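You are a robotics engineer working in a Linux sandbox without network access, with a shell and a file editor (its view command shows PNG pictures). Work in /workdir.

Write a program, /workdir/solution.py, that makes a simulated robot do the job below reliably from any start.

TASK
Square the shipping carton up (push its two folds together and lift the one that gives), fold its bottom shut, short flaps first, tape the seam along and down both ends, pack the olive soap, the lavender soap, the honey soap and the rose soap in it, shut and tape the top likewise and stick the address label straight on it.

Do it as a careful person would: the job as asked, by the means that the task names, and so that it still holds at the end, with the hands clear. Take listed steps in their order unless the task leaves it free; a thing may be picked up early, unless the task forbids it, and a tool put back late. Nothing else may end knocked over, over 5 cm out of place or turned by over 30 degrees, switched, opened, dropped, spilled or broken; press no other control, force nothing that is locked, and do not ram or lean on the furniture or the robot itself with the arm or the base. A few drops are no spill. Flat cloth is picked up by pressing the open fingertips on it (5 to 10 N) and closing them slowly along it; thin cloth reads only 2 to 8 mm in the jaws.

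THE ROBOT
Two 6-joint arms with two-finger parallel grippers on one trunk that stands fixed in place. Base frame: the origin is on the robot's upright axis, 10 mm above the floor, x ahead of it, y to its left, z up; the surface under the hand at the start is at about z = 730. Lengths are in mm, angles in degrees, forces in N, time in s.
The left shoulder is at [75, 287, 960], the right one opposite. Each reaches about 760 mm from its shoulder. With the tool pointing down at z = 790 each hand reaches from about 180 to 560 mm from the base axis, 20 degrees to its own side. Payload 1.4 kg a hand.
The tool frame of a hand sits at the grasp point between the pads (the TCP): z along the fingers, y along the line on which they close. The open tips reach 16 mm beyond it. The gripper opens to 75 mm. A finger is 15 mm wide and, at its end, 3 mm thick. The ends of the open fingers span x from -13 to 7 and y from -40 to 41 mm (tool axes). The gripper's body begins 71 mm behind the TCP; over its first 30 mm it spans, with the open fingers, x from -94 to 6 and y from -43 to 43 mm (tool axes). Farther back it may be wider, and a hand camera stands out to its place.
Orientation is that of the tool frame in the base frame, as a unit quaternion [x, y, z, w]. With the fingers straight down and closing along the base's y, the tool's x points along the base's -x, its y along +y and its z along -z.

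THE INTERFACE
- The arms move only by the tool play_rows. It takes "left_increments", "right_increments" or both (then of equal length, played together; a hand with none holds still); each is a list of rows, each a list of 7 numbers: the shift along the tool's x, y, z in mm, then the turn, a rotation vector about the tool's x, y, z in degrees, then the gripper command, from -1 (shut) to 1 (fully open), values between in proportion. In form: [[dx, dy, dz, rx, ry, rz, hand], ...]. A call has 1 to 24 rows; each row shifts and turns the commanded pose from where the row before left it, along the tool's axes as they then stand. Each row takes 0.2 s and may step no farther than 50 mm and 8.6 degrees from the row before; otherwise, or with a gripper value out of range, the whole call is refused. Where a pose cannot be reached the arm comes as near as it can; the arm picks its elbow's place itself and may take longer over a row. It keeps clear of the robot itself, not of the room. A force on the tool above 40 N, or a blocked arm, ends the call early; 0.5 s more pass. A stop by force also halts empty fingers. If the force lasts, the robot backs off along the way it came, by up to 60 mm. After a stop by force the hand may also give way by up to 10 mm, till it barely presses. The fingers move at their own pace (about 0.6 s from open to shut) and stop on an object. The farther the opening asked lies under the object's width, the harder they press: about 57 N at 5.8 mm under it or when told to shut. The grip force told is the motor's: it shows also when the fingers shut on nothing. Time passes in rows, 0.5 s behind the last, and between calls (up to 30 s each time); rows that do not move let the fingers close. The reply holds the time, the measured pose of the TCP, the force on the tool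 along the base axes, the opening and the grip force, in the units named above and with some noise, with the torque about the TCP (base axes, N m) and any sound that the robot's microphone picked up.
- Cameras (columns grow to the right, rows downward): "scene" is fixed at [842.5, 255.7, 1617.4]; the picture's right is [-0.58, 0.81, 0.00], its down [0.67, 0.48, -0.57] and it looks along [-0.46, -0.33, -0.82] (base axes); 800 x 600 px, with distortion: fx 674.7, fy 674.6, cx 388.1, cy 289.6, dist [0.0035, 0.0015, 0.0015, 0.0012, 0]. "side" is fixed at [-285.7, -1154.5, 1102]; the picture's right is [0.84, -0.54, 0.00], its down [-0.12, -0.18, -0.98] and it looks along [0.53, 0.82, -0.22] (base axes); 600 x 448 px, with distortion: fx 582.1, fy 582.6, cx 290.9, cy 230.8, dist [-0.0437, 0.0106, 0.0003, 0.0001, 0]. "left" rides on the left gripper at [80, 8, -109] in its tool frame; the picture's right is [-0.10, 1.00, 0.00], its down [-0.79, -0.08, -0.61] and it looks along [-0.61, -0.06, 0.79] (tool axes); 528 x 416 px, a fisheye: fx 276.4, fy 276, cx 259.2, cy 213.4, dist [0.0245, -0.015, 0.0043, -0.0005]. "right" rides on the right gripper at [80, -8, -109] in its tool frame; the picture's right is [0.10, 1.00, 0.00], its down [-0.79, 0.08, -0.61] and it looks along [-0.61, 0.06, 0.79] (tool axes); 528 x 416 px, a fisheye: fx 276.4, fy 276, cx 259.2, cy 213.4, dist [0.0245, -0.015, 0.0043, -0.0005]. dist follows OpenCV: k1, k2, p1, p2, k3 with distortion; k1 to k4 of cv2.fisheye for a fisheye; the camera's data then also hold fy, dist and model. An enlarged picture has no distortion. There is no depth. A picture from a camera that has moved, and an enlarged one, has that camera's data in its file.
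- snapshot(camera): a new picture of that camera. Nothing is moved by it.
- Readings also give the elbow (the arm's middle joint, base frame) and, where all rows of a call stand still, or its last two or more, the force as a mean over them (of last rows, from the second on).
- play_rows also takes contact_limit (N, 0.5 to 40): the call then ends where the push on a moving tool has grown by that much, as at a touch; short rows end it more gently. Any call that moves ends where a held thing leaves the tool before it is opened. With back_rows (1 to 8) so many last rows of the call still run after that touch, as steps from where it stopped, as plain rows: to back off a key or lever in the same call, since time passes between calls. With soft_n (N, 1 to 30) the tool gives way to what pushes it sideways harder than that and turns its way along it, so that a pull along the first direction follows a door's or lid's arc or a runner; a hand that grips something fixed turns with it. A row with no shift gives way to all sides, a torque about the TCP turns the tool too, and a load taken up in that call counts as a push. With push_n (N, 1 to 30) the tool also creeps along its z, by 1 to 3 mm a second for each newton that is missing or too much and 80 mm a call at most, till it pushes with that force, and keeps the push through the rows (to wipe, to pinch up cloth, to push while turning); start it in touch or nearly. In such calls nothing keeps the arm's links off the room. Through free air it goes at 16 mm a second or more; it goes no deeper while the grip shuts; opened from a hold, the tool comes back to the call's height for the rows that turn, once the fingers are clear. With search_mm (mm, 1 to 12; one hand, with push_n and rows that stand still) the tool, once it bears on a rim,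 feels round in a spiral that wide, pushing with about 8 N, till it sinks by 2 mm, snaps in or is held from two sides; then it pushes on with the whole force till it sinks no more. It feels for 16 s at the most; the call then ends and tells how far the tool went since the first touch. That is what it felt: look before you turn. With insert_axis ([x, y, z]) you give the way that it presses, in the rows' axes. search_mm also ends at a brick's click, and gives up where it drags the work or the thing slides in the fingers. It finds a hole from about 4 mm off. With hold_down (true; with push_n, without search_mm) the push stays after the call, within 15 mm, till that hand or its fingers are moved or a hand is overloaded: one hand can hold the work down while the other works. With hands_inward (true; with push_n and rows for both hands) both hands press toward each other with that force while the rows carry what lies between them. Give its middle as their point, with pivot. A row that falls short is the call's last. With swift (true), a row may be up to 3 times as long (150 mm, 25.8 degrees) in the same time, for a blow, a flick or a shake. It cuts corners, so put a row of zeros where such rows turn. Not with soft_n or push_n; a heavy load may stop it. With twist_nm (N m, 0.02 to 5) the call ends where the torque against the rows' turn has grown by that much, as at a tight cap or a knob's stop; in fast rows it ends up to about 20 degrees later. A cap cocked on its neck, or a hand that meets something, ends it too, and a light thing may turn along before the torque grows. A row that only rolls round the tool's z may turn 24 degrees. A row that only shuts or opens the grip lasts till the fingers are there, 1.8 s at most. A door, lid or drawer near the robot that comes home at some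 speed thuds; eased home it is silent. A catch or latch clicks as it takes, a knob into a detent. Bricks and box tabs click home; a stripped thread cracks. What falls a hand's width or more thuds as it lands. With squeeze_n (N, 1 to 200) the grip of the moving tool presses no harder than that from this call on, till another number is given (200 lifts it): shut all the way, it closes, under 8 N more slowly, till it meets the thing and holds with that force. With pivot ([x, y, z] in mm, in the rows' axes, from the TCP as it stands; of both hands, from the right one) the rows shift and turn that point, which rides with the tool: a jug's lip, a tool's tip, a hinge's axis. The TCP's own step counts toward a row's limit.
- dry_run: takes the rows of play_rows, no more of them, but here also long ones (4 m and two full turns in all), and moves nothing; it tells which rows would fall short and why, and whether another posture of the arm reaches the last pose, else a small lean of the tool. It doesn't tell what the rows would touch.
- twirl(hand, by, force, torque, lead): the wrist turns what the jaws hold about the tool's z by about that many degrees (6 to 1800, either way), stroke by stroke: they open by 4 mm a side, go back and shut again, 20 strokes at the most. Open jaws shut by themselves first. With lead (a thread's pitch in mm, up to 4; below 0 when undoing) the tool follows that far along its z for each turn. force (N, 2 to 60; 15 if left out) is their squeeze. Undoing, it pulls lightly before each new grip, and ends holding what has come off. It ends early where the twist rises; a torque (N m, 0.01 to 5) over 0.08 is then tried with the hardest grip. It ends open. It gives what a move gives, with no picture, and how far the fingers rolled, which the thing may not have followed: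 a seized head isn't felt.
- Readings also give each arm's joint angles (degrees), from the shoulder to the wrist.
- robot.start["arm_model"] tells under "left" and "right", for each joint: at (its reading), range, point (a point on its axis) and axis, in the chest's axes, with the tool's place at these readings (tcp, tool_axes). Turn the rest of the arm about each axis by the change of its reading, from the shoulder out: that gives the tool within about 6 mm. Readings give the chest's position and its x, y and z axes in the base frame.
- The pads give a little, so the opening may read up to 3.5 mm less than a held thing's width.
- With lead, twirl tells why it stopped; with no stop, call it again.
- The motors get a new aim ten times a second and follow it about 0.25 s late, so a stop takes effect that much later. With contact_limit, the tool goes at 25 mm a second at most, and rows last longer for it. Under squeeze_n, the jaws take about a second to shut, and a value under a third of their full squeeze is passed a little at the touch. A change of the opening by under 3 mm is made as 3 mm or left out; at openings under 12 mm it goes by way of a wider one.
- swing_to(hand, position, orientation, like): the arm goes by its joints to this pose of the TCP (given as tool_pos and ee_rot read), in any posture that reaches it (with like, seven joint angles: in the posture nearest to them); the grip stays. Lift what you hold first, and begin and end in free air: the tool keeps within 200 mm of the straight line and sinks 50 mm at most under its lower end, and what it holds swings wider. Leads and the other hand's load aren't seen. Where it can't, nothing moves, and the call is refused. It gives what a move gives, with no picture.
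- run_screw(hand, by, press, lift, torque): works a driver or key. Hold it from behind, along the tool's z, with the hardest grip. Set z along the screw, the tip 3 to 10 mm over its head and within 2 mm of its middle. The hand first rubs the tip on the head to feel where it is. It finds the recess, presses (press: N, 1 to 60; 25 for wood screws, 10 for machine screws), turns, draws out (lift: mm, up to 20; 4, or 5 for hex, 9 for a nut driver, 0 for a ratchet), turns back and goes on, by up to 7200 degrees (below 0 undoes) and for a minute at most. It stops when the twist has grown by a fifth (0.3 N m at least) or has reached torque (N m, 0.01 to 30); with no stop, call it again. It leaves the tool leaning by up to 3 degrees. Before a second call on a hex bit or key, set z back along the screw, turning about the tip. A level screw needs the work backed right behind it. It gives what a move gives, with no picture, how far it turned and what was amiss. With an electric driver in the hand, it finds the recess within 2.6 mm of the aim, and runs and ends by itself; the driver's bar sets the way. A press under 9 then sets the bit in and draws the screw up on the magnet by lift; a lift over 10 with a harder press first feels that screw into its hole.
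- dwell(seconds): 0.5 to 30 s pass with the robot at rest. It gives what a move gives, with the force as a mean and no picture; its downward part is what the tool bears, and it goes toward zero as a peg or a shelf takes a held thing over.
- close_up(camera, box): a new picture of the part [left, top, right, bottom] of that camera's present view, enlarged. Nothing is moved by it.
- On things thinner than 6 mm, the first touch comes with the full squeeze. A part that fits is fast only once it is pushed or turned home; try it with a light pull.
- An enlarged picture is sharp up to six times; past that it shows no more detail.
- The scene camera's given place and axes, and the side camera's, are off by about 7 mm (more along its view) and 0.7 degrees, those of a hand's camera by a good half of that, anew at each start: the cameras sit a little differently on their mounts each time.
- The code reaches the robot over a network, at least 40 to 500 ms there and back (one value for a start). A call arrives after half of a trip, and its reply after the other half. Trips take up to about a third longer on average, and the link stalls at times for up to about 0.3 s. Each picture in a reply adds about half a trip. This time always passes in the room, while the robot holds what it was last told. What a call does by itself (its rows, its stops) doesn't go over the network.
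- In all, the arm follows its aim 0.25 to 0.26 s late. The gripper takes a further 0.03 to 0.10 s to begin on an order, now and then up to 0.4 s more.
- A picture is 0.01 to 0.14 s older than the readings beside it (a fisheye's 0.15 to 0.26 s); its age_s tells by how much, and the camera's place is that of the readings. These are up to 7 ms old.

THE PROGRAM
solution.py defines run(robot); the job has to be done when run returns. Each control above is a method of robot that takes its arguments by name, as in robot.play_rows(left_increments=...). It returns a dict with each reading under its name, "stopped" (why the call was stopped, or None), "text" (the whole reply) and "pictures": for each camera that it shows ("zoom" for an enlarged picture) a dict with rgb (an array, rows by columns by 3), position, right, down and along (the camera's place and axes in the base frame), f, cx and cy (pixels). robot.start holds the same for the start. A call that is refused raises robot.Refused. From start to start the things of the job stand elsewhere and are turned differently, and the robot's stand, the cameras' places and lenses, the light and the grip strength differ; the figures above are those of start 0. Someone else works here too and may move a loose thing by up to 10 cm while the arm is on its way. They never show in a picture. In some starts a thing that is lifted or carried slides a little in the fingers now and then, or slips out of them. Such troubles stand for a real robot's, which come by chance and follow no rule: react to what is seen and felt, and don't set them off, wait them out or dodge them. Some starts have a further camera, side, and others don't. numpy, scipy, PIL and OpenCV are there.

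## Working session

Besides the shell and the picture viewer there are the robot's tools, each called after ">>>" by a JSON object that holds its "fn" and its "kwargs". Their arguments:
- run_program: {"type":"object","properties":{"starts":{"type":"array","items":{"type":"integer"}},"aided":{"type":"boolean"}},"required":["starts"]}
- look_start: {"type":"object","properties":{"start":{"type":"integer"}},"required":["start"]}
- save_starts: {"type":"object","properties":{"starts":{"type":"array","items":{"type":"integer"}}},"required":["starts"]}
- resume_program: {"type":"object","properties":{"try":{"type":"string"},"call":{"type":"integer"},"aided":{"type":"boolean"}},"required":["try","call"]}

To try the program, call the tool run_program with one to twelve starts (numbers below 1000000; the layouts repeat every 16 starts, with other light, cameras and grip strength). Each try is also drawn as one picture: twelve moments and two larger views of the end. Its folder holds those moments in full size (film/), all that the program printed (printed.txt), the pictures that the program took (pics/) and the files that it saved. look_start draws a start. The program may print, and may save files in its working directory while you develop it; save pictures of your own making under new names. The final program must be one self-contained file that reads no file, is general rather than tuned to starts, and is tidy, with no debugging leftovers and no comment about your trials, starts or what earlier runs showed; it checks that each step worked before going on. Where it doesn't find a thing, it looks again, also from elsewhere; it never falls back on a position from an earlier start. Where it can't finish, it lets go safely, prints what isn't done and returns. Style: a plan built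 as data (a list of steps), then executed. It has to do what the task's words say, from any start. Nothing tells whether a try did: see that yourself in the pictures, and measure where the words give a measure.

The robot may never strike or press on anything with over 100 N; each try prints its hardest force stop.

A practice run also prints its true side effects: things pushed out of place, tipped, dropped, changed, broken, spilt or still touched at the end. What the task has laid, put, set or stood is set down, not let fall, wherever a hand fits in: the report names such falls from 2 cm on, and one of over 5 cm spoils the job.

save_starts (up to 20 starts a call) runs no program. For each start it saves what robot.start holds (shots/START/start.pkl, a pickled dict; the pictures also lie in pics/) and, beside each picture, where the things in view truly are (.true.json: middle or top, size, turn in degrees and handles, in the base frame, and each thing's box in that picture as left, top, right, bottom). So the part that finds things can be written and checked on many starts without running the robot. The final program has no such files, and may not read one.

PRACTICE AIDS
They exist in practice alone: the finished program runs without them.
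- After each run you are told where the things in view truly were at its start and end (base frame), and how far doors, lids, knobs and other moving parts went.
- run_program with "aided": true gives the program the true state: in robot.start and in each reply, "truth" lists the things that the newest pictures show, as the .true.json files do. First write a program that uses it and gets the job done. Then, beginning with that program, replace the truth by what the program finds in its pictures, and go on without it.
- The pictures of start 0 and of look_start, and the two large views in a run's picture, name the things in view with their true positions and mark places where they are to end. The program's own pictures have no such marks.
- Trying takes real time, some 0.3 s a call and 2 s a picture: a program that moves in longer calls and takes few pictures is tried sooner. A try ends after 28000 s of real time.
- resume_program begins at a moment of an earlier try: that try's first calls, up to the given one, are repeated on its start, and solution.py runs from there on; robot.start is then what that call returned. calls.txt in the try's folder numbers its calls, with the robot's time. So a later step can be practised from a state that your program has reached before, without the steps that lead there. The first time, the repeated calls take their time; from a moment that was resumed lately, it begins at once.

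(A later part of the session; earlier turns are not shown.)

View /workdir/dev/m.png

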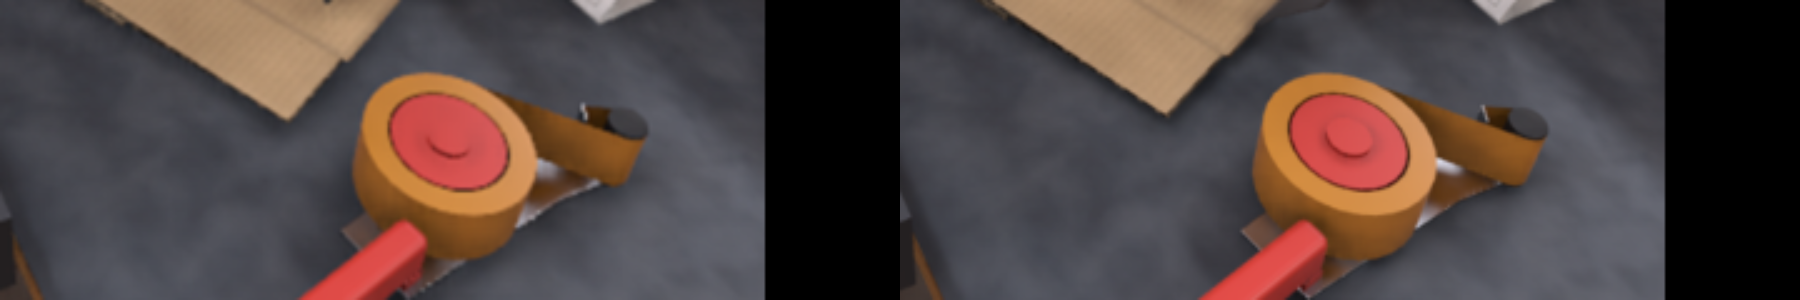

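```bash
cd /workdir && cp old/clean_111.py solution.py && wc solution.py && cat src/z_plan.py && cat src/eb_square.py
```

```text
  3241  20986 158814 solution.py


# ---------------------------------------------------------------- the plan

def shutting(end):
    return [(f"fold the first short {end} flap", fold_short, 0), (f"fold the second short {end} flap", fold_short, 2),
            (f"fold the long {end} flaps", fold_long), (f"tape the {end}", tape), ("lay the tape gun aside", secure_gun)]


PLAN = [
    ("find the things", look_round),
    ("choose where to work", choose_sites),
    ("move the soaps out of the way", make_room),
    ("look at the flat carton", Job.see_carton),
    ("slide the flat carton within reach", drag_flat),
    ("square the carton up", square_up),
    ("stand the carton bottom up", stand_up),
    ("bring the carton before the hands", tow_box, "work"),
    *shutting("bottom"),
    ("roll the carton onto its side", roll_box),
    ("stand the carton on its bottom", right_box),
    ("bring the carton near the soaps", tow_box, "pack"),
    *[(f"pack soap {count} of 4", pack, count) for count in (1, 2, 3, 4)],
    ("bring the carton back before the hands", tow_box, "work"),
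    *shutting("top"),
    ("stick the label on", stick_label),
    ("smooth the label down", smooth_label),
    ("put the tape gun back", return_gun),
]
TRIES = 8


def withdraw(job, side):
    """Stop pressing or pinching, and draw a hand back from whatever it is near."""
    rig, hand = job.rig, job.rig[side]
    if hand.holds in ("gun", *SOAPS) and hand.width < 15:
        lost = hand.pose @ hand.held
        job.scene.note(hand.holds, pose((*lost[:2, 3], rig.table), rotv(Z * heading(lost[:3, 0]))))
        job.gun_amiss |= hand.holds == "gun"
        hand.release()
    rig.ease_off(side)
    if not hand.holds and hand.opening < hand.width - 1:
        rig.grip({side: min(hand.width + 25, 75)})
    if Room(rig.table, rig.solids()).clearance(side, inverse(side, hand.pose)[0], hand.width, hand.load) < 20:
        rig.move({side: [shift(0, 0, up) @ hand.goal @ shift(0, 0, -30) for up in (10, 70)]}, speed=60)


def put_down(job, side):
    if job.rig[side].holds == "gun":
        put_gun_down(job)
    elif job.rig[side].holds in SOAPS:
        put_soap_back(job, side)


def let_go(job):
    """Leave everything standing by itself, with both hands up and away."""
    sides = sorted(SIDES, key=lambda side: bool(job.rig[side].holds))
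    for do, side in [(withdraw, side) for side in sides] + [(do, side) for side in sides for do in (put_down, Job.free)]:
        with suppress(Trouble, job.rig.robot.Refused):
            do(job, side)


def carry_out(job, what, do, *arguments):
    """Try a step until it has worked, looking afresh after each mishap; tells whether it has."""
    for job.attempt in range(TRIES):
        try:
            if job.attempt and job.lying is not None:
                job.see_carton(worked=[0, 1, 2, 3] * (job.rim != RIM_SIDE))
            do(job, *arguments)
            return True
        except Exception as mishap:
            print(f"Could not {what}: {mishap}")
            DEV_MISHAP(job, mishap)
            let_go(job)
    return False


def run(robot):
    job = Job(robot)
    for k, planned in enumerate(PLAN):
        if not carry_out(job, *planned):
            print("Not done:", "; ".join(what for what, *_ in PLAN[k:]))
            return
    let_go(job)
    print("The carton is packed, taped and labelled.")


# ---------------------------------------------------------------- squaring the carton up

FLAT_BODY = lattice((-111, -121, 0), (261, 121, 10))
TUBE_BODY = lattice((-114, -121, 0), (114, 121, 158))
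BOX_BODY = lattice((-114, -79, 0), (114, 79, 170))
SQUARING_ROOM = np.array([(x, y, z) for z in (5, 40, 75, 110) for y in np.linspace(-121, 121, 9)
                          for x in np.linspace(-111 - 1.2 * z, 261, 2 + 16 * (abs(y) > 120))])  # round what the walls sweep
STANDING_ROOM = np.array([(x, y, z) for z in (5, 40, 75, 110, 150) for x in np.linspace(-114, 114, 9)
                          for y in np.linspace(-121, 121 + 0.36 * z, 2 + 8 * (abs(x) > 113))])
ON_TOP = fingertips(Z, 25)
LIFT = ((2, 2), (10, 2), (10, 10), (16, 12), (8, 20), (4, 35), (2, 50), (2, 70), (2, 90))  # push, wall's angle
BEND = (97, 105, 115, 125, 133)
TUBE_HALF, BOX_HALF = 121, 85  # half the lying carton's depth, with its bottom open and shut


def leaning(out, tilt, across, stops, pitches):
    """Ways along some x and z of a fingertip that closes across a fold, the hand leaning away from the carton."""
    return np.array([[touching(vec(x, 0, z), rotv(X * pitch) @ axes(-out * sn(tilt) - Z * cs(tilt), way * out), (0, way * across, 16))
                      for x, z in stops] for pitch in pitches for way in (1, -1)])


def leaning_dislike(ways):
    return 20 * np.abs(ways[:, 0, 1, 2])


def lift_ways(shear):
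    """The outer one of the open fingers comes down beside the fold and leads it round."""
    x, z = 120 + 150 * cs(shear), 150 * sn(shear) - 5
    return leaning(X, 20, 39, [(x, z + 60), (x, z + 14), (x, z), (x - 3, z + 9 - 6 * sn(shear))]
                   + [(102 + 150 * cs(a), 4 + 150 * sn(a)) for a in (*(max(a, shear) for _, a in LIFT), *BEND)], (0, -8, 8))


HOLD_WAYS = leaning(-X, 28, 3, ((-135, 60), (-124, 14), (-124, 0), (-118, 1)), (0, -8, 8, 16))
LIFT_WAYS = lift_ways(2)


def tipped(angle, back, half=TUBE_HALF):
    """The lying carton on its way up onto its far end, drawn back so that it comes to stand short of where it lay."""
    return shift(0, -(half + 79 + back) * step(angle, 20, 60), 0) @ turn(X, -angle, (0, half, 0))


def stand_ways(half):
    """Ways to hook the upper long flap, pinch it and bring it up; where each leaves the carton; how much it is disliked."""
    stops = [(0, 65, 0, 36), (0, 65, 12, -12), (10, 65, 20, -12), (13, 65, 13, -12), (17, 65, 5, -12), (20, 65, 0, -12)]
    stops += [(a, 90 - a, 0, -12) for a in range(30, 91, 10)] + [(90, 0, 0, 36)]  # carton's angle, hand's tilt, the edge in its axes
    for pitch, way, place, back in product(range(-45, 46, 9), (1, -1), (0, -25, 25), (0, 35, 70)):
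        path = np.array([touching(apply(tipped(a, back, half), (place, -half, 156)),
                                  axes(Y * sn(tilt) - Z * cs(tilt), way * Y) @ rotv(Y * pitch), (-8, -way * across, deep))
                         for a, tilt, across, deep in stops])
        standing = block(shift(0, -back, 0), (-114, -79, 0), (114, 79, 2 * half))
        if (distance(apply(path[-2], PALM[:, :3]), [standing]) - PALM[:, 3]).min() > 18:
            yield path, shift(0, -back, 0), abs(pitch) / 7 + abs(place) / 8 + back / 35


STAND_WAYS = {half: [np.array(part) for part in zip(*stand_ways(half))] for half in (TUBE_HALF, BOX_HALF)}


def stand_way(job, lying, half, without=()):
    ways, ends, dislike = STAND_WAYS[half]
    overhang = -job.scene.inland(carried(lying @ ends, BOX_BODY)).min(1)
    side, k = job.either_hand(lying @ ways[:, (0, 1, 5, 9, 12, 13)], "the upper flap", 45,
                              dislike + 30 * step(overhang, -10, 40), without)
    return side, lying @ ways[k], lying @ ends[k]


def rehearse_standing(job, lying, without, least=3):
    check(space(job.rig, lying, STANDING_ROOM) > least, "there is no room to stand the carton up")
    return stand_way(job, lying, TUBE_HALF, without)[2]


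def dragged(start, end, share):
    """The flat carton on its way from one pose to another, turning about its middle."""
    return blend(start @ shift(75), end @ shift(75), share) @ shift(-75)


def drag_way(rig, side, start, end, places):
    """The easiest way for a fingertip that presses on the flat carton while it goes from one pose to another."""
    presses = np.concatenate([shift(x, y, 8 + min(5, (x + 110) / 30)) @ ON_TOP[::5] for x, y in product(places, (0, -35, 35))])
    stops = [shift(0, 0, 45) @ start] + [dragged(start, end, s) for s in np.linspace(0, 1, 5)] + [shift(0, 0, 45) @ end]
    room, dislike = Room(rig.table, rig.solids("carton"), push=-6 * Z), 30 * presses[:, 2, 2] - np.abs(presses[:, 0, 3] - 75) / 40
    return room.choose(side, stops @ presses[:, None], "the flat carton", judged=(1, 3, 5), dislike=dislike)


def drag_ways(rig, start, site):
    """Both hands' ways as far toward the site as they can go; else one hand's, which brings the carton nearer to the other."""
    lag = 10 / max(vec(*apart(start, site)) @ (1, 2), 15)  # the carton trails the fingertips by this share of the way
    for share in (1 + lag, 0.6, 0.3):
        with suppress(Trouble):
            return {side: drag_way(rig, side, start, dragged(start, site, share), places)
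                    for side, places in zip(SIDES, ((-60, -10), (210, 160)))}
    side = min(SIDES, key=lambda side: from_base(side, start @ shift(75)))
    nearer = pose(70 * unit((400, -50, rig.table) - apply(start, (75, 0, 0)))) @ start
    return {side: drag_way(rig, side, start, nearer, (75,))}


def drag_flat(job):
    """Slide the flat carton, under the fingertips, to where it is to be squared up."""
    rig, site = job.rig, job.sites["square"]
    for allowed in np.linspace(1, 1.6, 7):
        gap, angle = apart(job.lying, site)
        roomy = space(rig, job.lying, SQUARING_ROOM) > min(15, space(rig, site, SQUARING_ROOM) - 5 * allowed**2)
        if job.shear > 20 or gap < 15 * allowed and angle < 5 * allowed and roomy:
            return
        paths = drag_ways(rig, job.lying, site)
        job.approach(paths, 0)
        lower = rig.land({side: path[1] for side, path in paths.items()})
        for part in (1, slice(2, -1)):
            rig.move({side: lower[side] @ path[part] for side, path in paths.items()}, speed=60, spin=20,
                     push={side: (-5 * allowed**2 * Z, TIP) for side in paths})
            log('   drag F', I([rig[side].force[2] for side in paths]))
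        rig.ease_off(*paths)
        rig.move({side: path[-1] for side, path in paths.items()})
        side, path = paths.popitem()
        job.note_tube(path[-2] @ inv(path[1]) @ job.lying, 2)
        job.see_carton()
    raise Trouble("the flat carton does not follow the fingers")


def square_up(job):
    """Push the two folds together, lift the one that gives, and take it well past upright, so that it springs back square."""
    if job.shear > 76:
        return
    if job.attempt:
        drag_flat(job)
    rig, lying, flat = job.rig, job.lying, job.shear < 15
    room, along = Room(rig.table, rig.solids("carton")), lying[:3, 0]
    hold = room.choose("left", lying @ HOLD_WAYS, "the fold", dislike=leaning_dislike(HOLD_WAYS))
    lift = room.choose("right", lying @ lift_ways(2 if flat else job.shear), "the fold", 75, dislike=leaning_dislike(LIFT_WAYS))
    finger = vec(0, 39 * np.sign(lift[0][:3, 1] @ along), 16)
    job.approach({"left": hold, "right": lift}, {"left": 0, "right": 75})
    rig.move({"left": hold[1], "right": lift[1]}, speed=80)
    hold = shift(0, 0, rig.feel_table("left", hold[2])) @ hold
    rig.move({"left": hold[3]}, speed=20)
    if flat:
        lift = shift(0, 0, rig.feel_table("right", lift[2]) + job.fold_level) @ lift
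    rig.move({"right": lift[3]}, speed=20)
    for T, (force, angle) in zip(lift[4:], LIFT):
        force = force if flat or angle > job.shear else 2
        rig.move({"left": hold[3], "right": T}, speed=50,
                 push={"left": (0.7 * force * along - 6 * Z, TIP), "right": (-force * along, TIP)})
        log_lift(job, lift, angle)
        slipped = flat and angle < 12 and (apply(T, finger) - apply(rig["right"].pose, finger)) @ along > 28
        job.fold_level -= 2.5 * slipped
        check(not slipped, "the finger has slipped over the fold")
    bend = lift[-len(BEND):]
    weight = {"right": (-5 * Z, finger)}  # keeps the carton from sliding
    rig.move({"right": bend[0]}, speed=30, push=weight)
    show(rig, 'pressed', 'right')
    rig.move({"left": hold[1::-1]})
    job.note_tube(lying, 97)
    job.free("left", bend)
    rig.move({"right": bend}, speed=50, push=weight)
    rig.rest(2.0)
    DEV(job, 'bent', 'right')
    rig.move({"right": [*shift(0, 0, 3) @ bend[::-1], shift(0, 0, 70) @ bend[0]]}, speed=70)
    job.note_tube(lying, 85)
    job.free("right")
    job.see_carton(["left"])
    job.fold_level += 1.5
    check(job.shear > 76, "the carton does not stay square" if job.shear > 15 else "the fold has not given")


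def lift_flap(job, lying, half, rim):
    """Stand the lying carton up by its upper flap."""
    rig = job.rig
    side, path, box = stand_way(job, lying, half)
    job.approach({side: path}, 45)
    rig.move({side: path[1:3]}, speed=60)
    for T, opening in zip(path[3:], (30, 15, 0)):
        rig[side].opening = opening
        rig.move({side: T}, speed=60, squeeze_n=200)
    DEV(job, 'pinched', [side])
    check(1 < rig[side].width < 20, "the flap is not in the fingers")
    job.rim, job.tottering = rim, job.box is None
    job.note_box(box)
    rig.move({side: path[6:-1]}, speed=100)
    rig.grip({side: 30})
    rig.move({side: path[-1]})


def swerve(far, angle):
    return turn(Z, angle / 2) @ shift(far) @ turn(Z, angle / 2)


NUDGES = list(product(range(-105, 106, 21), (*range(-130, -9, 12), *range(10, 131, 12))))  # where on a short wall, how far
NUDGED = np.array([[swerve(s * far, -s * far * place / 230) for s in (0, 0.5, 1)] for place, far in NUDGES])


def nudge_way(rig, lying, site, without=()):
    """The hand, its path and the lying carton's new pose, for the push that brings it nearest to a site.

    The push is low on a short wall: a higher one, or a clasp, would fold the carton flat again."""
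    def way(k):
        (place, far), stops = NUDGES[k], lying @ NUDGED[k]
        return SIDES[far < 0], end_way(rig, SIDES[far < 0], stops, stops @ shift(0, place, 10), without, TUBE_HALF), stops[-1]

    cramped = wanting(space(rig, lying @ NUDGED[:, 1:], TUBE_BODY).min(1), 4, 20)
    return first_possible(np.argsort(remoteness(lying @ NUDGED[:, -1], site) + 3 * cramped)[:25], way)[1]


def nudge_tube(job, site):
    side, path, end = nudge_way(job.rig, job.lying, site)
    log('  nudge', side[0], rel(job.lying, end), 'at', I(apply(inv(job.lying) @ path[1], TIP)), 'for', rel(job.lying, site))
    job.approach({side: path}, 0)
    job.rig.move({side: path[1:]}, speed=45)
    DEV(job, 'nudged', [side])
    job.note_tube(end, job.shear)
    job.see_carton()


def stand_up(job):
    """Stand the squared carton on its top flaps."""
    if job.box is None:
        if job.shear < 76 - 8 * job.attempt:
            square_up(job)
        for least in (12, 12, 8, 3):
            if possible(rehearse_standing, job, job.lying, ["carton"], least):
                break
            nudge_tube(job, job.sites["stand"])
        check(job.shear > 68 - 8 * job.attempt, "the carton does not stay square")
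        lift_flap(job, job.lying, TUBE_HALF, RIM_BOTTOM_UP)
        job.see_carton()
    job.tottering = False
    check(job.box is not None, "the carton has fallen back")
```

```bash
cd /workdir && cat src/b_rig.py
```

```text
# ---------------------------------------------------------------- the robot

FELL_SHORT = r"(left|right) hand out of reach.*?row (\d+).*?short by ([\d.]+) mm and ([\d.]+) degrees"


def camera_pose(picture):
    R = np.column_stack([picture["right"], picture["down"], picture["along"]])
    return pose(picture["position"], Rotation.from_matrix(R).as_matrix())


class View:
    """A picture together with the place and lens of its camera."""

    def __init__(self, picture, place):
        self.rgb = np.ascontiguousarray(picture["rgb"])
        self.place = place
        self.focal = vec(picture["f"], picture.get("fy", picture["f"]))
        self.centre = vec(picture["cx"], picture["cy"])
        self.fisheye = picture.get("model") == "fisheye"
        self.dist = picture.get("dist")

    def stretch(self, t):
        k = self.dist
        return 1 + t**2 * (k[0] + t**2 * (k[1] + t**2 * (k[2] + t**2 * k[3])))

    def project(self, points):
        p = apply(inv(self.place), points)
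        if self.fisheye:
            r = np.maximum(np.hypot(p[..., 0], p[..., 1]), 1e-9)
            t = np.minimum(np.arctan2(r, p[..., 2]), 1.7)
            scale = t * self.stretch(t) / r
        else:
            scale = 1 / np.maximum(p[..., 2], 1.0)
        return p[..., :2] * scale[..., None] * self.focal + self.centre

    def own_rays(self, pixels):
        a = (np.asarray(pixels, float) - self.centre) / self.focal
        r = np.maximum(np.linalg.norm(a, axis=-1, keepdims=True), 1e-9)
        t = np.arctan(r)
        if self.fisheye:
            for _ in range(8):
                t = r / self.stretch(t)
        return np.concatenate([a / r * np.sin(t), np.cos(t)], axis=-1)

    def rays(self, pixels):
        return self.own_rays(pixels) @ self.place[:3, :3].T

    def sample(self, points, image=None):
        """Colours (or another layer's values) seen at a 2-D array of points; zero outside the picture."""
        uv = self.project(points).astype(np.float32)
        return cv2.remap(self.rgb if image is None else image, uv[..., 0], uv[..., 1], cv2.INTER_LINEAR)


class Hand:
    """One arm: what it was last told, and how its true pose differs from the motors' readings."""

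    def __init__(self, side, reading):
        self.side = side
        ZERO_ERRORS[side] = np.zeros(6)
        self.mount = None
        self.mount_error = self.base_error = np.eye(4)
        self.note(reading)
        self.aim, self.astray = self.read, False
        self.pressing_at = None
        self.opening = self.width
        self.release()

    def take(self, name, held, weight, middle, balls):
        """Note a thing in the fingers: its pose in the tool's axes, and its weight, middle and bulk in its own."""
        self.holds, self.held = name, held
        self.burden = (weight * Z, apply(held, middle))
        self.load = np.c_[apply(held, balls[:, :3]), balls[:, 3]]

    def release(self):
        self.take(None, np.eye(4), 0, TIP, NO_LOAD)

    def note(self, reading):
        side = self.side
        self.joints = joints_read(side, reading)
        self.read = forward(side, self.joints)
        self.read[:3, 3] = reading[side + "_tool_pos"]
        self.force = vec(*reading.get(side + "_mean force", reading[side + "_wrist_force"]))
        self.width = reading[side + "_gripper_width"]

    def give_up_aim(self):
        self.aim, self.pressing_at, self.astray = self.read, None, True

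    def row(self, A, B):
        step = inv(A) @ B
        return [float(v) for v in (*step[:3, 3], *logr(step[:3, :3]), np.clip(self.opening / 37.5 - 1, -1, 1))]

    def to_true(self, T):
        q = inverse(self.side, T)[0]
        return self.base_error @ forward(self.side, q + ZERO_ERRORS[self.side] + sag(self.side, q))

    def to_read(self, T):
        q = inverse(self.side, inv(self.base_error) @ T)[0] - ZERO_ERRORS[self.side]
        return forward(self.side, np.clip(q - sag(self.side, q), JOINT_LOW - 1, JOINT_HIGH + 1))

    @property
    def pose(self):
        return self.to_true(self.read)

    @property
    def goal(self):
        return self.to_true(self.aim) if self.pressing_at is None else self.pressing_at


class Rig:
    """Moves the hands through true poses, round what is known to stand on the table, and takes pictures."""

    def __init__(self, robot):
        self.robot = robot
        self.hands = {side: Hand(side, robot.start) for side in SIDES}
        self.reply = robot.start
        self.table = 740.0
        self.things = {}

    def __getitem__(self, side):
        return self.hands[side]

    def note(self, reply, touch=False, moving=()):
        """Take in the readings. After a stop, the robot goes on from where the stopped hand is."""
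        self.reply, stopped = reply, reply["stopped"]
        for hand in self.hands.values():
            hand.note(reply)
        if stopped and not touch:
            for side in SIDES:
                self[side].astray = True
                if side in stopped or side in moving:
                    self[side].give_up_aim()
            raise Trouble(stopped)

    def solids(self, *without):
        return [BEAM, MAST] + [solid for name, own in self.things.items() if name not in without for solid in own]

    def room(self, side, *without, more=()):
        """What one hand has to keep clear of: the table, the things on it and the other arm."""
        other = self[OTHER[side]]
        return Room(self.table, self.solids(*without) + list(more), sweep(other.side, [other.pose], other.width, other.load))

    def move(self, paths, speed=150.0, spin=40.0, push=None, **options):
        """Take each hand through its poses (mm and degrees a second), exerting the forces in push on the way.

        Tells whether it ended at a touch that was asked for; any other stop is a trouble."""
        hands, ahead = [self[side] for side in paths], []
        for hand in hands:
            path = np.reshape(paths[hand.side], (-1, 4, 4))
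            hand.pressing_at = path[-1]
            forces, at = (push or {}).get(hand.side, (np.zeros(3), TIP))
            ahead.append([hand.to_read(lean(hand.side, T, [(F, at), hand.burden]))
                          for T, F in zip(path, np.broadcast_to(forces, (len(path), 3)))])
        ahead = [[own[min(k, len(own) - 1)] for own in ahead] for k in range(max(map(len, ahead)))]
        stuck = 0
        while ahead:
            aims = [[hand.aim for hand in hands]]
            for target in ahead:
                legs = list(zip(aims[-1], target))
                spans = np.array([apart(*leg) for leg in legs]) / (0.2 * min(speed, 240), 0.2 * min(spin, 42))
                n = max(1, math.ceil(spans.max() - 1e-6))
                aims += [[blend(*leg, (i + 1) / n) for leg in legs] for i in range(n)]
            done, short = self.play(hands, aims[:25], options)
            if self.reply["stopped"]:
                return True
            ahead = aims[done + 1:]
            if short:
                ahead, stuck = ahead[2:] or ahead[-1:], stuck + 1
            if stuck > 6:
                for hand in hands:
                    hand.pressing_at = hand.pose
                raise Trouble("an arm cannot follow its way")
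        return False

    def play(self, hands, aims, options):
        """One call. Tells how many rows were played, and whether the last of them fell short."""
        parts = list(zip(*aims))
        rows = {hand.side + "_increments": [hand.row(A, B) for A, B in zip(part, part[1:])] for hand, part in zip(hands, parts)}
        self.note(self.robot.play_rows(**rows, **options), "contact_limit" in options, [hand.side for hand in hands])
        short = {side: rest for side, *rest in re.findall(FELL_SHORT, self.reply["text"])}
        done = max((int(row) for row, *_ in short.values()), default=len(aims) - 1)
        for hand, part in zip(hands, parts):
            hand.aim = part[done]
            if self.reply["stopped"]:
                hand.aim, hand.pressing_at = self.nearest(part, hand.read), None
            elif hand.side in short:
                missing = vec(*short[hand.side][1:]).sum() / (sum(apart(part[done - 1], part[done])) + 1e-6)
                hand.aim, hand.astray = blend(part[done], part[done - 1], min(missing, 1)), True
        return done, bool(short)

    @staticmethod
    def nearest(part, T):
        between = [blend(A, B, s) for A, B in zip(part, part[1:]) for s in np.linspace(0, 1, 12)]
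        return min(between, key=lambda A: sum(apart(A, T)))

    def swing(self, goals, **options):
        """Go through the poses by the joints."""
        stages = {side: inverse(side, np.array([self[side].goal, *np.reshape(T, (-1, 4, 4))]))[0]
                  for side, T in goals.items()}
        paths = {side: [] for side in goals}
        for k in range(min(map(len, stages.values())) - 1):
            n, worst = 1, 1.0
            while worst >= 1:
                n = math.ceil(n * worst)
                legs = {side: forward(side, np.linspace(q[k], q[k + 1], n + 1)) for side, q in stages.items()}
                worst = max((vec(*apart(A, B)) / (45, 8)).max() for leg in legs.values() for A, B in zip(leg, leg[1:]))
            for side, leg in legs.items():
                paths[side] += list(leg[1:])
        return self.move(paths, **{"speed": 240, "spin": 42, **options})

    def travel(self, side, T, *without):
        """Go to a pose in free air by a way that is clear."""
        hand = self[side]
        self.swing({side: self.room(side, *without).route(side, hand.goal, T, max(hand.opening, hand.width), hand.load)})
        if vec(*apart(hand.pose, T)) @ (1, 2) > 40:
            hand.give_up_aim()
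            raise Trouble(f"the {side} hand has not got where it should")
        if hand.astray:
            with suppress(self.robot.Refused):
                self.note(self.robot.swing_to(hand=side, position=hand.aim[:3, 3].tolist(), like=joints_told(side, hand.joints),
                                              orientation=Rotation.from_matrix(hand.aim[:3, :3]).as_quat().tolist()))
                hand.astray = False

    def feel_table(self, side, T):
        """Lower a hand that is over a pose in which it should just touch; tells how much higher it does."""
        hand = self[side]
        for believed in (1, 3, 6, 6):  # The joints' friction may feel like a touch.
            touched = self.move({side: shift(0, 0, -14) @ T}, speed=20, contact_limit=4)
            if not touched or hand.pose[2, 3] < T[2, 3] + believed:
                break
        return hand.pose[2, 3] - T[2, 3]

    def land(self, poses, speed=40):
        """Lower hands onto poses, making up for how far the joints' friction holds them back. Tells the shifts that this takes."""
        self.move({side: shift(0, 0, 7) @ T for side, T in poses.items()}, speed=speed)
        lags = {side: (apply(self[side].pose, TIP) - apply(T, TIP))[2] - 7 for side, T in poses.items()}
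        log('   lag', I(lags.values()))
        lower = {side: shift(0, 0, -np.clip(lag, -3, 12)) for side, lag in lags.items()}
        self.move({side: lower[side] @ T for side, T in poses.items()}, speed=speed)
        return lower

    def ease_off(self, *sides):
        self.move({side: self[side].goal for side in sides}, speed=80)

    def grip(self, openings, squeeze=200):
        for side, opening in openings.items():
            self[side].opening = opening
        rows = {side + "_increments": [self[side].row(np.eye(4), np.eye(4))] * 2 for side in openings}
        self.note(self.robot.play_rows(**rows, squeeze_n=squeeze))

    def rest(self, seconds=0.5):
        self.note(self.robot.dwell(seconds=seconds))

    def look(self, side, box=None):
        if box is None:
            picture = self.robot.snapshot(camera=side)["pictures"][side]
        else:
            picture = self.robot.close_up(camera=side, box=[int(v) for v in box])["pictures"]["zoom"]
        hand = self[side]
        read = camera_pose(picture) @ inv(hand.mount)
        view = View(picture, hand.to_true(read) @ hand.mount @ hand.mount_error)
        view.side, view.read = side, read
        view.arms = {own.side: (own.joints, own.width, NO_LOAD if own.holds == "label" else own.load)
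                     for own in self.hands.values()}
        return view
```

```bash
cd /workdir && cmp solution.py old/clean_111.py && echo same && diff -rq src old/src_111; cat dev/ed.py; cat dev/strip.py; grep -n "def log_lift" -A14 dev/lib.py; ls -d tries/* 2>/dev/null | tail -15; ls
```

```text
same
import os
def _p(f): return '/workdir/'+f if os.path.exists('/workdir/'+f) else f'/workdir/src/{f}.py'
def sub(f,a,b):
    f=_p(f); s=open(f).read(); assert s.count(a)==1,(f,a,s.count(a)); open(f,'w').write(s.replace(a,b))
def fn(f,name,new):
    """replace a top-level def/class or a method (name like 'Job.see') by new text"""
    import ast
    f=_p(f); s=open(f).read(); L=s.split('\n'); body=ast.parse(s).body
    for part in name.split('.'): node=[n for n in body if getattr(n,'name',0)==part][0]; body=node.body
    a=min([node.lineno]+[d.lineno for d in node.decorator_list])-1; b=node.end_lineno
    if not new:
        while a and not L[a-1]: a-=1
    L[a:b]=new.strip('\n').split('\n') if new else []; open(f,'w').write('\n'.join(L))
"""builds the clean program from src/ -> argv[1] (default /tmp/clean.py); reports leftovers and unused names"""
import ast,glob,re,sys,collections
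s=''.join(open(f).read() for f in sorted(glob.glob('/workdir/src/*.py')))
DEVS=re.compile(r'^(DEV\w*|show|log|log_\w+|record)$')
def dev(n):
    if isinstance(n,ast.Expr) and isinstance(n.value,ast.Call) and isinstance(n.value.func,ast.Name): return bool(DEVS.match(n.value.func.id))
    return isinstance(n,ast.If) and not n.orelse and all(map(dev,n.body))
L=s.split('\n'); drop=set(); tree=ast.parse(s)
for n in ast.walk(tree):
    if isinstance(n,ast.stmt) and dev(n): drop|=set(range(n.lineno-1,n.end_lineno))
def keepers(n):
    for c in ast.iter_child_nodes(n):
        if isinstance(c,ast.stmt):
            if dev(c): continue
            assert c.lineno-1 not in drop,('shared line',L[c.lineno-1])
        keepers(c)
keepers(tree)
s='\n'.join(l for k,l in enumerate(L) if k not in drop)
open(sys.argv[1] if sys.argv[1:] else '/tmp/clean.py','w').write(s); tree=ast.parse(s)
import builtins
loads=collections.Counter(n.id for n in ast.walk(tree) if isinstance(n,ast.Name) and isinstance(n.ctx,ast.Load))
attrs=collections.Counter(n.attr for n in ast.walk(tree) if isinstance(n,ast.Attribute) and isinstance(n.ctx,ast.Load))
defs={n.id for n in ast.walk(tree) if isinstance(n,ast.Name) and isinstance(n.ctx,ast.Store)}|{n.name for n in ast.walk(tree) if isinstance(n,(ast.FunctionDef,ast.ClassDef,ast.ExceptHandler))}|{n.arg for n in ast.walk(tree) if isinstance(n,ast.arg)}|{(a.asname or a.name) for n in ast.walk(tree) if isinstance(n,(ast.Import,ast.ImportFrom)) for a in n.names}
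print('undefined',[n for n in loads if n not in defs and not hasattr(builtins,n)])
print('unused',sorted(n for n in defs if n and not loads[n] and not attrs[n] and not n.startswith('_') and n!='run'),'attrs',sorted({n.attr for n in ast.walk(tree) if isinstance(n,ast.Attribute) and isinstance(n.ctx,ast.Store) and not attrs[n.attr]}))
for f in ast.walk(tree):
    if isinstance(f,ast.FunctionDef):
        ld={n.id for n in ast.walk(f) if isinstance(n,ast.Name) and isinstance(n.ctx,ast.Load)}|{n.target.id for n in ast.walk(f) if isinstance(n,ast.AugAssign) and isinstance(n.target,ast.Name)}
        u={n.id for n in ast.walk(f) if isinstance(n,ast.Name) and isinstance(n.ctx,ast.Store)}|{a.arg for a in f.args.args}
        if u-ld-{'_','self'}: print(' local',f.name,u-ld-{'_','self'})
print(len(s.split('\n')),'lines; long',[k+1 for k,l in enumerate(s.split('\n')) if len(l)>135])
top=collections.Counter(x for n in tree.body for x in ([n.name] if hasattr(n,'name') else [m.id for t in getattr(n,'targets',[]) for m in ast.walk(t) if isinstance(m,ast.Name)]))
print('twice',[n for n,c in top.items() if c>1])
__pycache__
dev
old
pics
runs
shots
solution.py
src
start0
```

```bash
cd /workdir && grep -rn "def log_lift" -A12 dev/*.py | head -30; ls runs | tail -20; grep -rl "slipped over the fold" runs/*/printed.txt runs/*/*/printed.txt 2>/dev/null | tail -30
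```

```text
dev/stand.py:56:def log_lift(job,lift,angle):
dev/stand.py-57-    if OFFLINE or angle>35: return
dev/stand.py-58-    r=job.rig; L=inv(job.lying); p=apply(L@r['right'].pose,(0,39*np.sign(lift[0][:3,1]@job.lying[:3,0]),16))
dev/stand.py-59-    log('   lift',angle,'r',I(p),'F',I(L[:3,:3]@r['right'].force),'l',I(apply(L@r['left'].pose,TIP)),'felt',round(apply(L@lift[2],(0,39*np.sign(lift[0][:3,1]@job.lying[:3,0]),16))[2],1))
dev/stand.py-60-    if os.environ.get('LIFTPIC') and angle in(2,12,35): DEV(job,'lift',(),apply(job.lying,(200,0,30)),300)
107_start250
107_start251
108_start241
108_start245
108_start251
109_start241
110_start245
111_start252
111_start253
111_start254
111_start255
111_start256
111_start257
111_start258
111_start259
111_start260
111_start261
111_start262
111_start267
112_start260
runs/104_start202/printed.txt
runs/111_start260/printed.txt
```

```bash
cd /workdir && grep -n -B6 -A16 "slipped over the fold" runs/104_start202/printed.txt | cut -c1-170; echo ------; cat runs/112_start260/printed.txt | cut -c1-200 | head -30; echo -----; python3 - <<'E'
import glob,re
rows=[]
for f in sorted(glob.glob('runs/*/printed.txt')):
    n=int(f.split('/')[1][:3])
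    if n<85: continue
    L=[l for l in open(f) if l.startswith('   lift ')]
    cur=[]
    for l in L:
        v=[float(x) for x in re.findall(r'-?\d+\.?\d*',l)]
        cur.append(v)
    k=0
    while k<len(cur):
        # group starts where angle==2 twice
        g=[cur[k]];k+=1
        while k<len(cur) and not(cur[k][0]==2 and g[-1][0]!=2) and len(g)<6: g.append(cur[k]);k+=1
        print(f.split('/')[1].ljust(14),' | '.join(f"a{int(v[0])} r{int(v[1])},{int(v[3])} F{int(v[4])} l{int(v[7])} g{int(v[1]-v[7])}" for v in g[:4]))
E
```

```text
1:Could not square the carton up: the finger has slipped over the fold
2-Could not tape the bottom: an arm cannot follow its way
------
time_s: 275.2
left_tool_pos: [337.5, 42.8, 734.4]
left_ee_rot: [0.945, 0.241, -0.01, 0.222]
left_wrist_force: [-8.9, 10.6, 11.4]
left_moment: [0.05, -0.14, -0.04]
left_gripper_width: 0.0
left_finger_force: 34.5
left_joint angles: [42.7, 32.4, 0.0, 133.9, -7.7, 75.4, -106.0]
left_elbow: [178.9, 189.9, 1183.0]
right_tool_pos: [478.6, -283.2, 766.6]
right_ee_rot: [-0.236, 0.955, 0.182, -0.011]
right_wrist_force: [8.1, -11.4, -1.1]
right_moment: [-0.22, -0.09, -0.03]
right_gripper_width: 74.9
right_finger_force: 1.4
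right_joint angles: [-2.4, 60.7, 0.0, 64.2, 62.5, 70.3, -31.5]
right_elbow: [310.0, -310.2, 1089.1]
left joints allow a turn about the tool's z of: [10.0, -230.0]
right joints allow a turn about the tool's z of: [150.0, -90.0]
chest position: [-0.1, 0.0, 959.9]
chest axes: [[1.0, 0.0, 0.0002], [0.0, 1.0, 0.0001], [-0.0002, -0.0001, 1.0]]
-----
```

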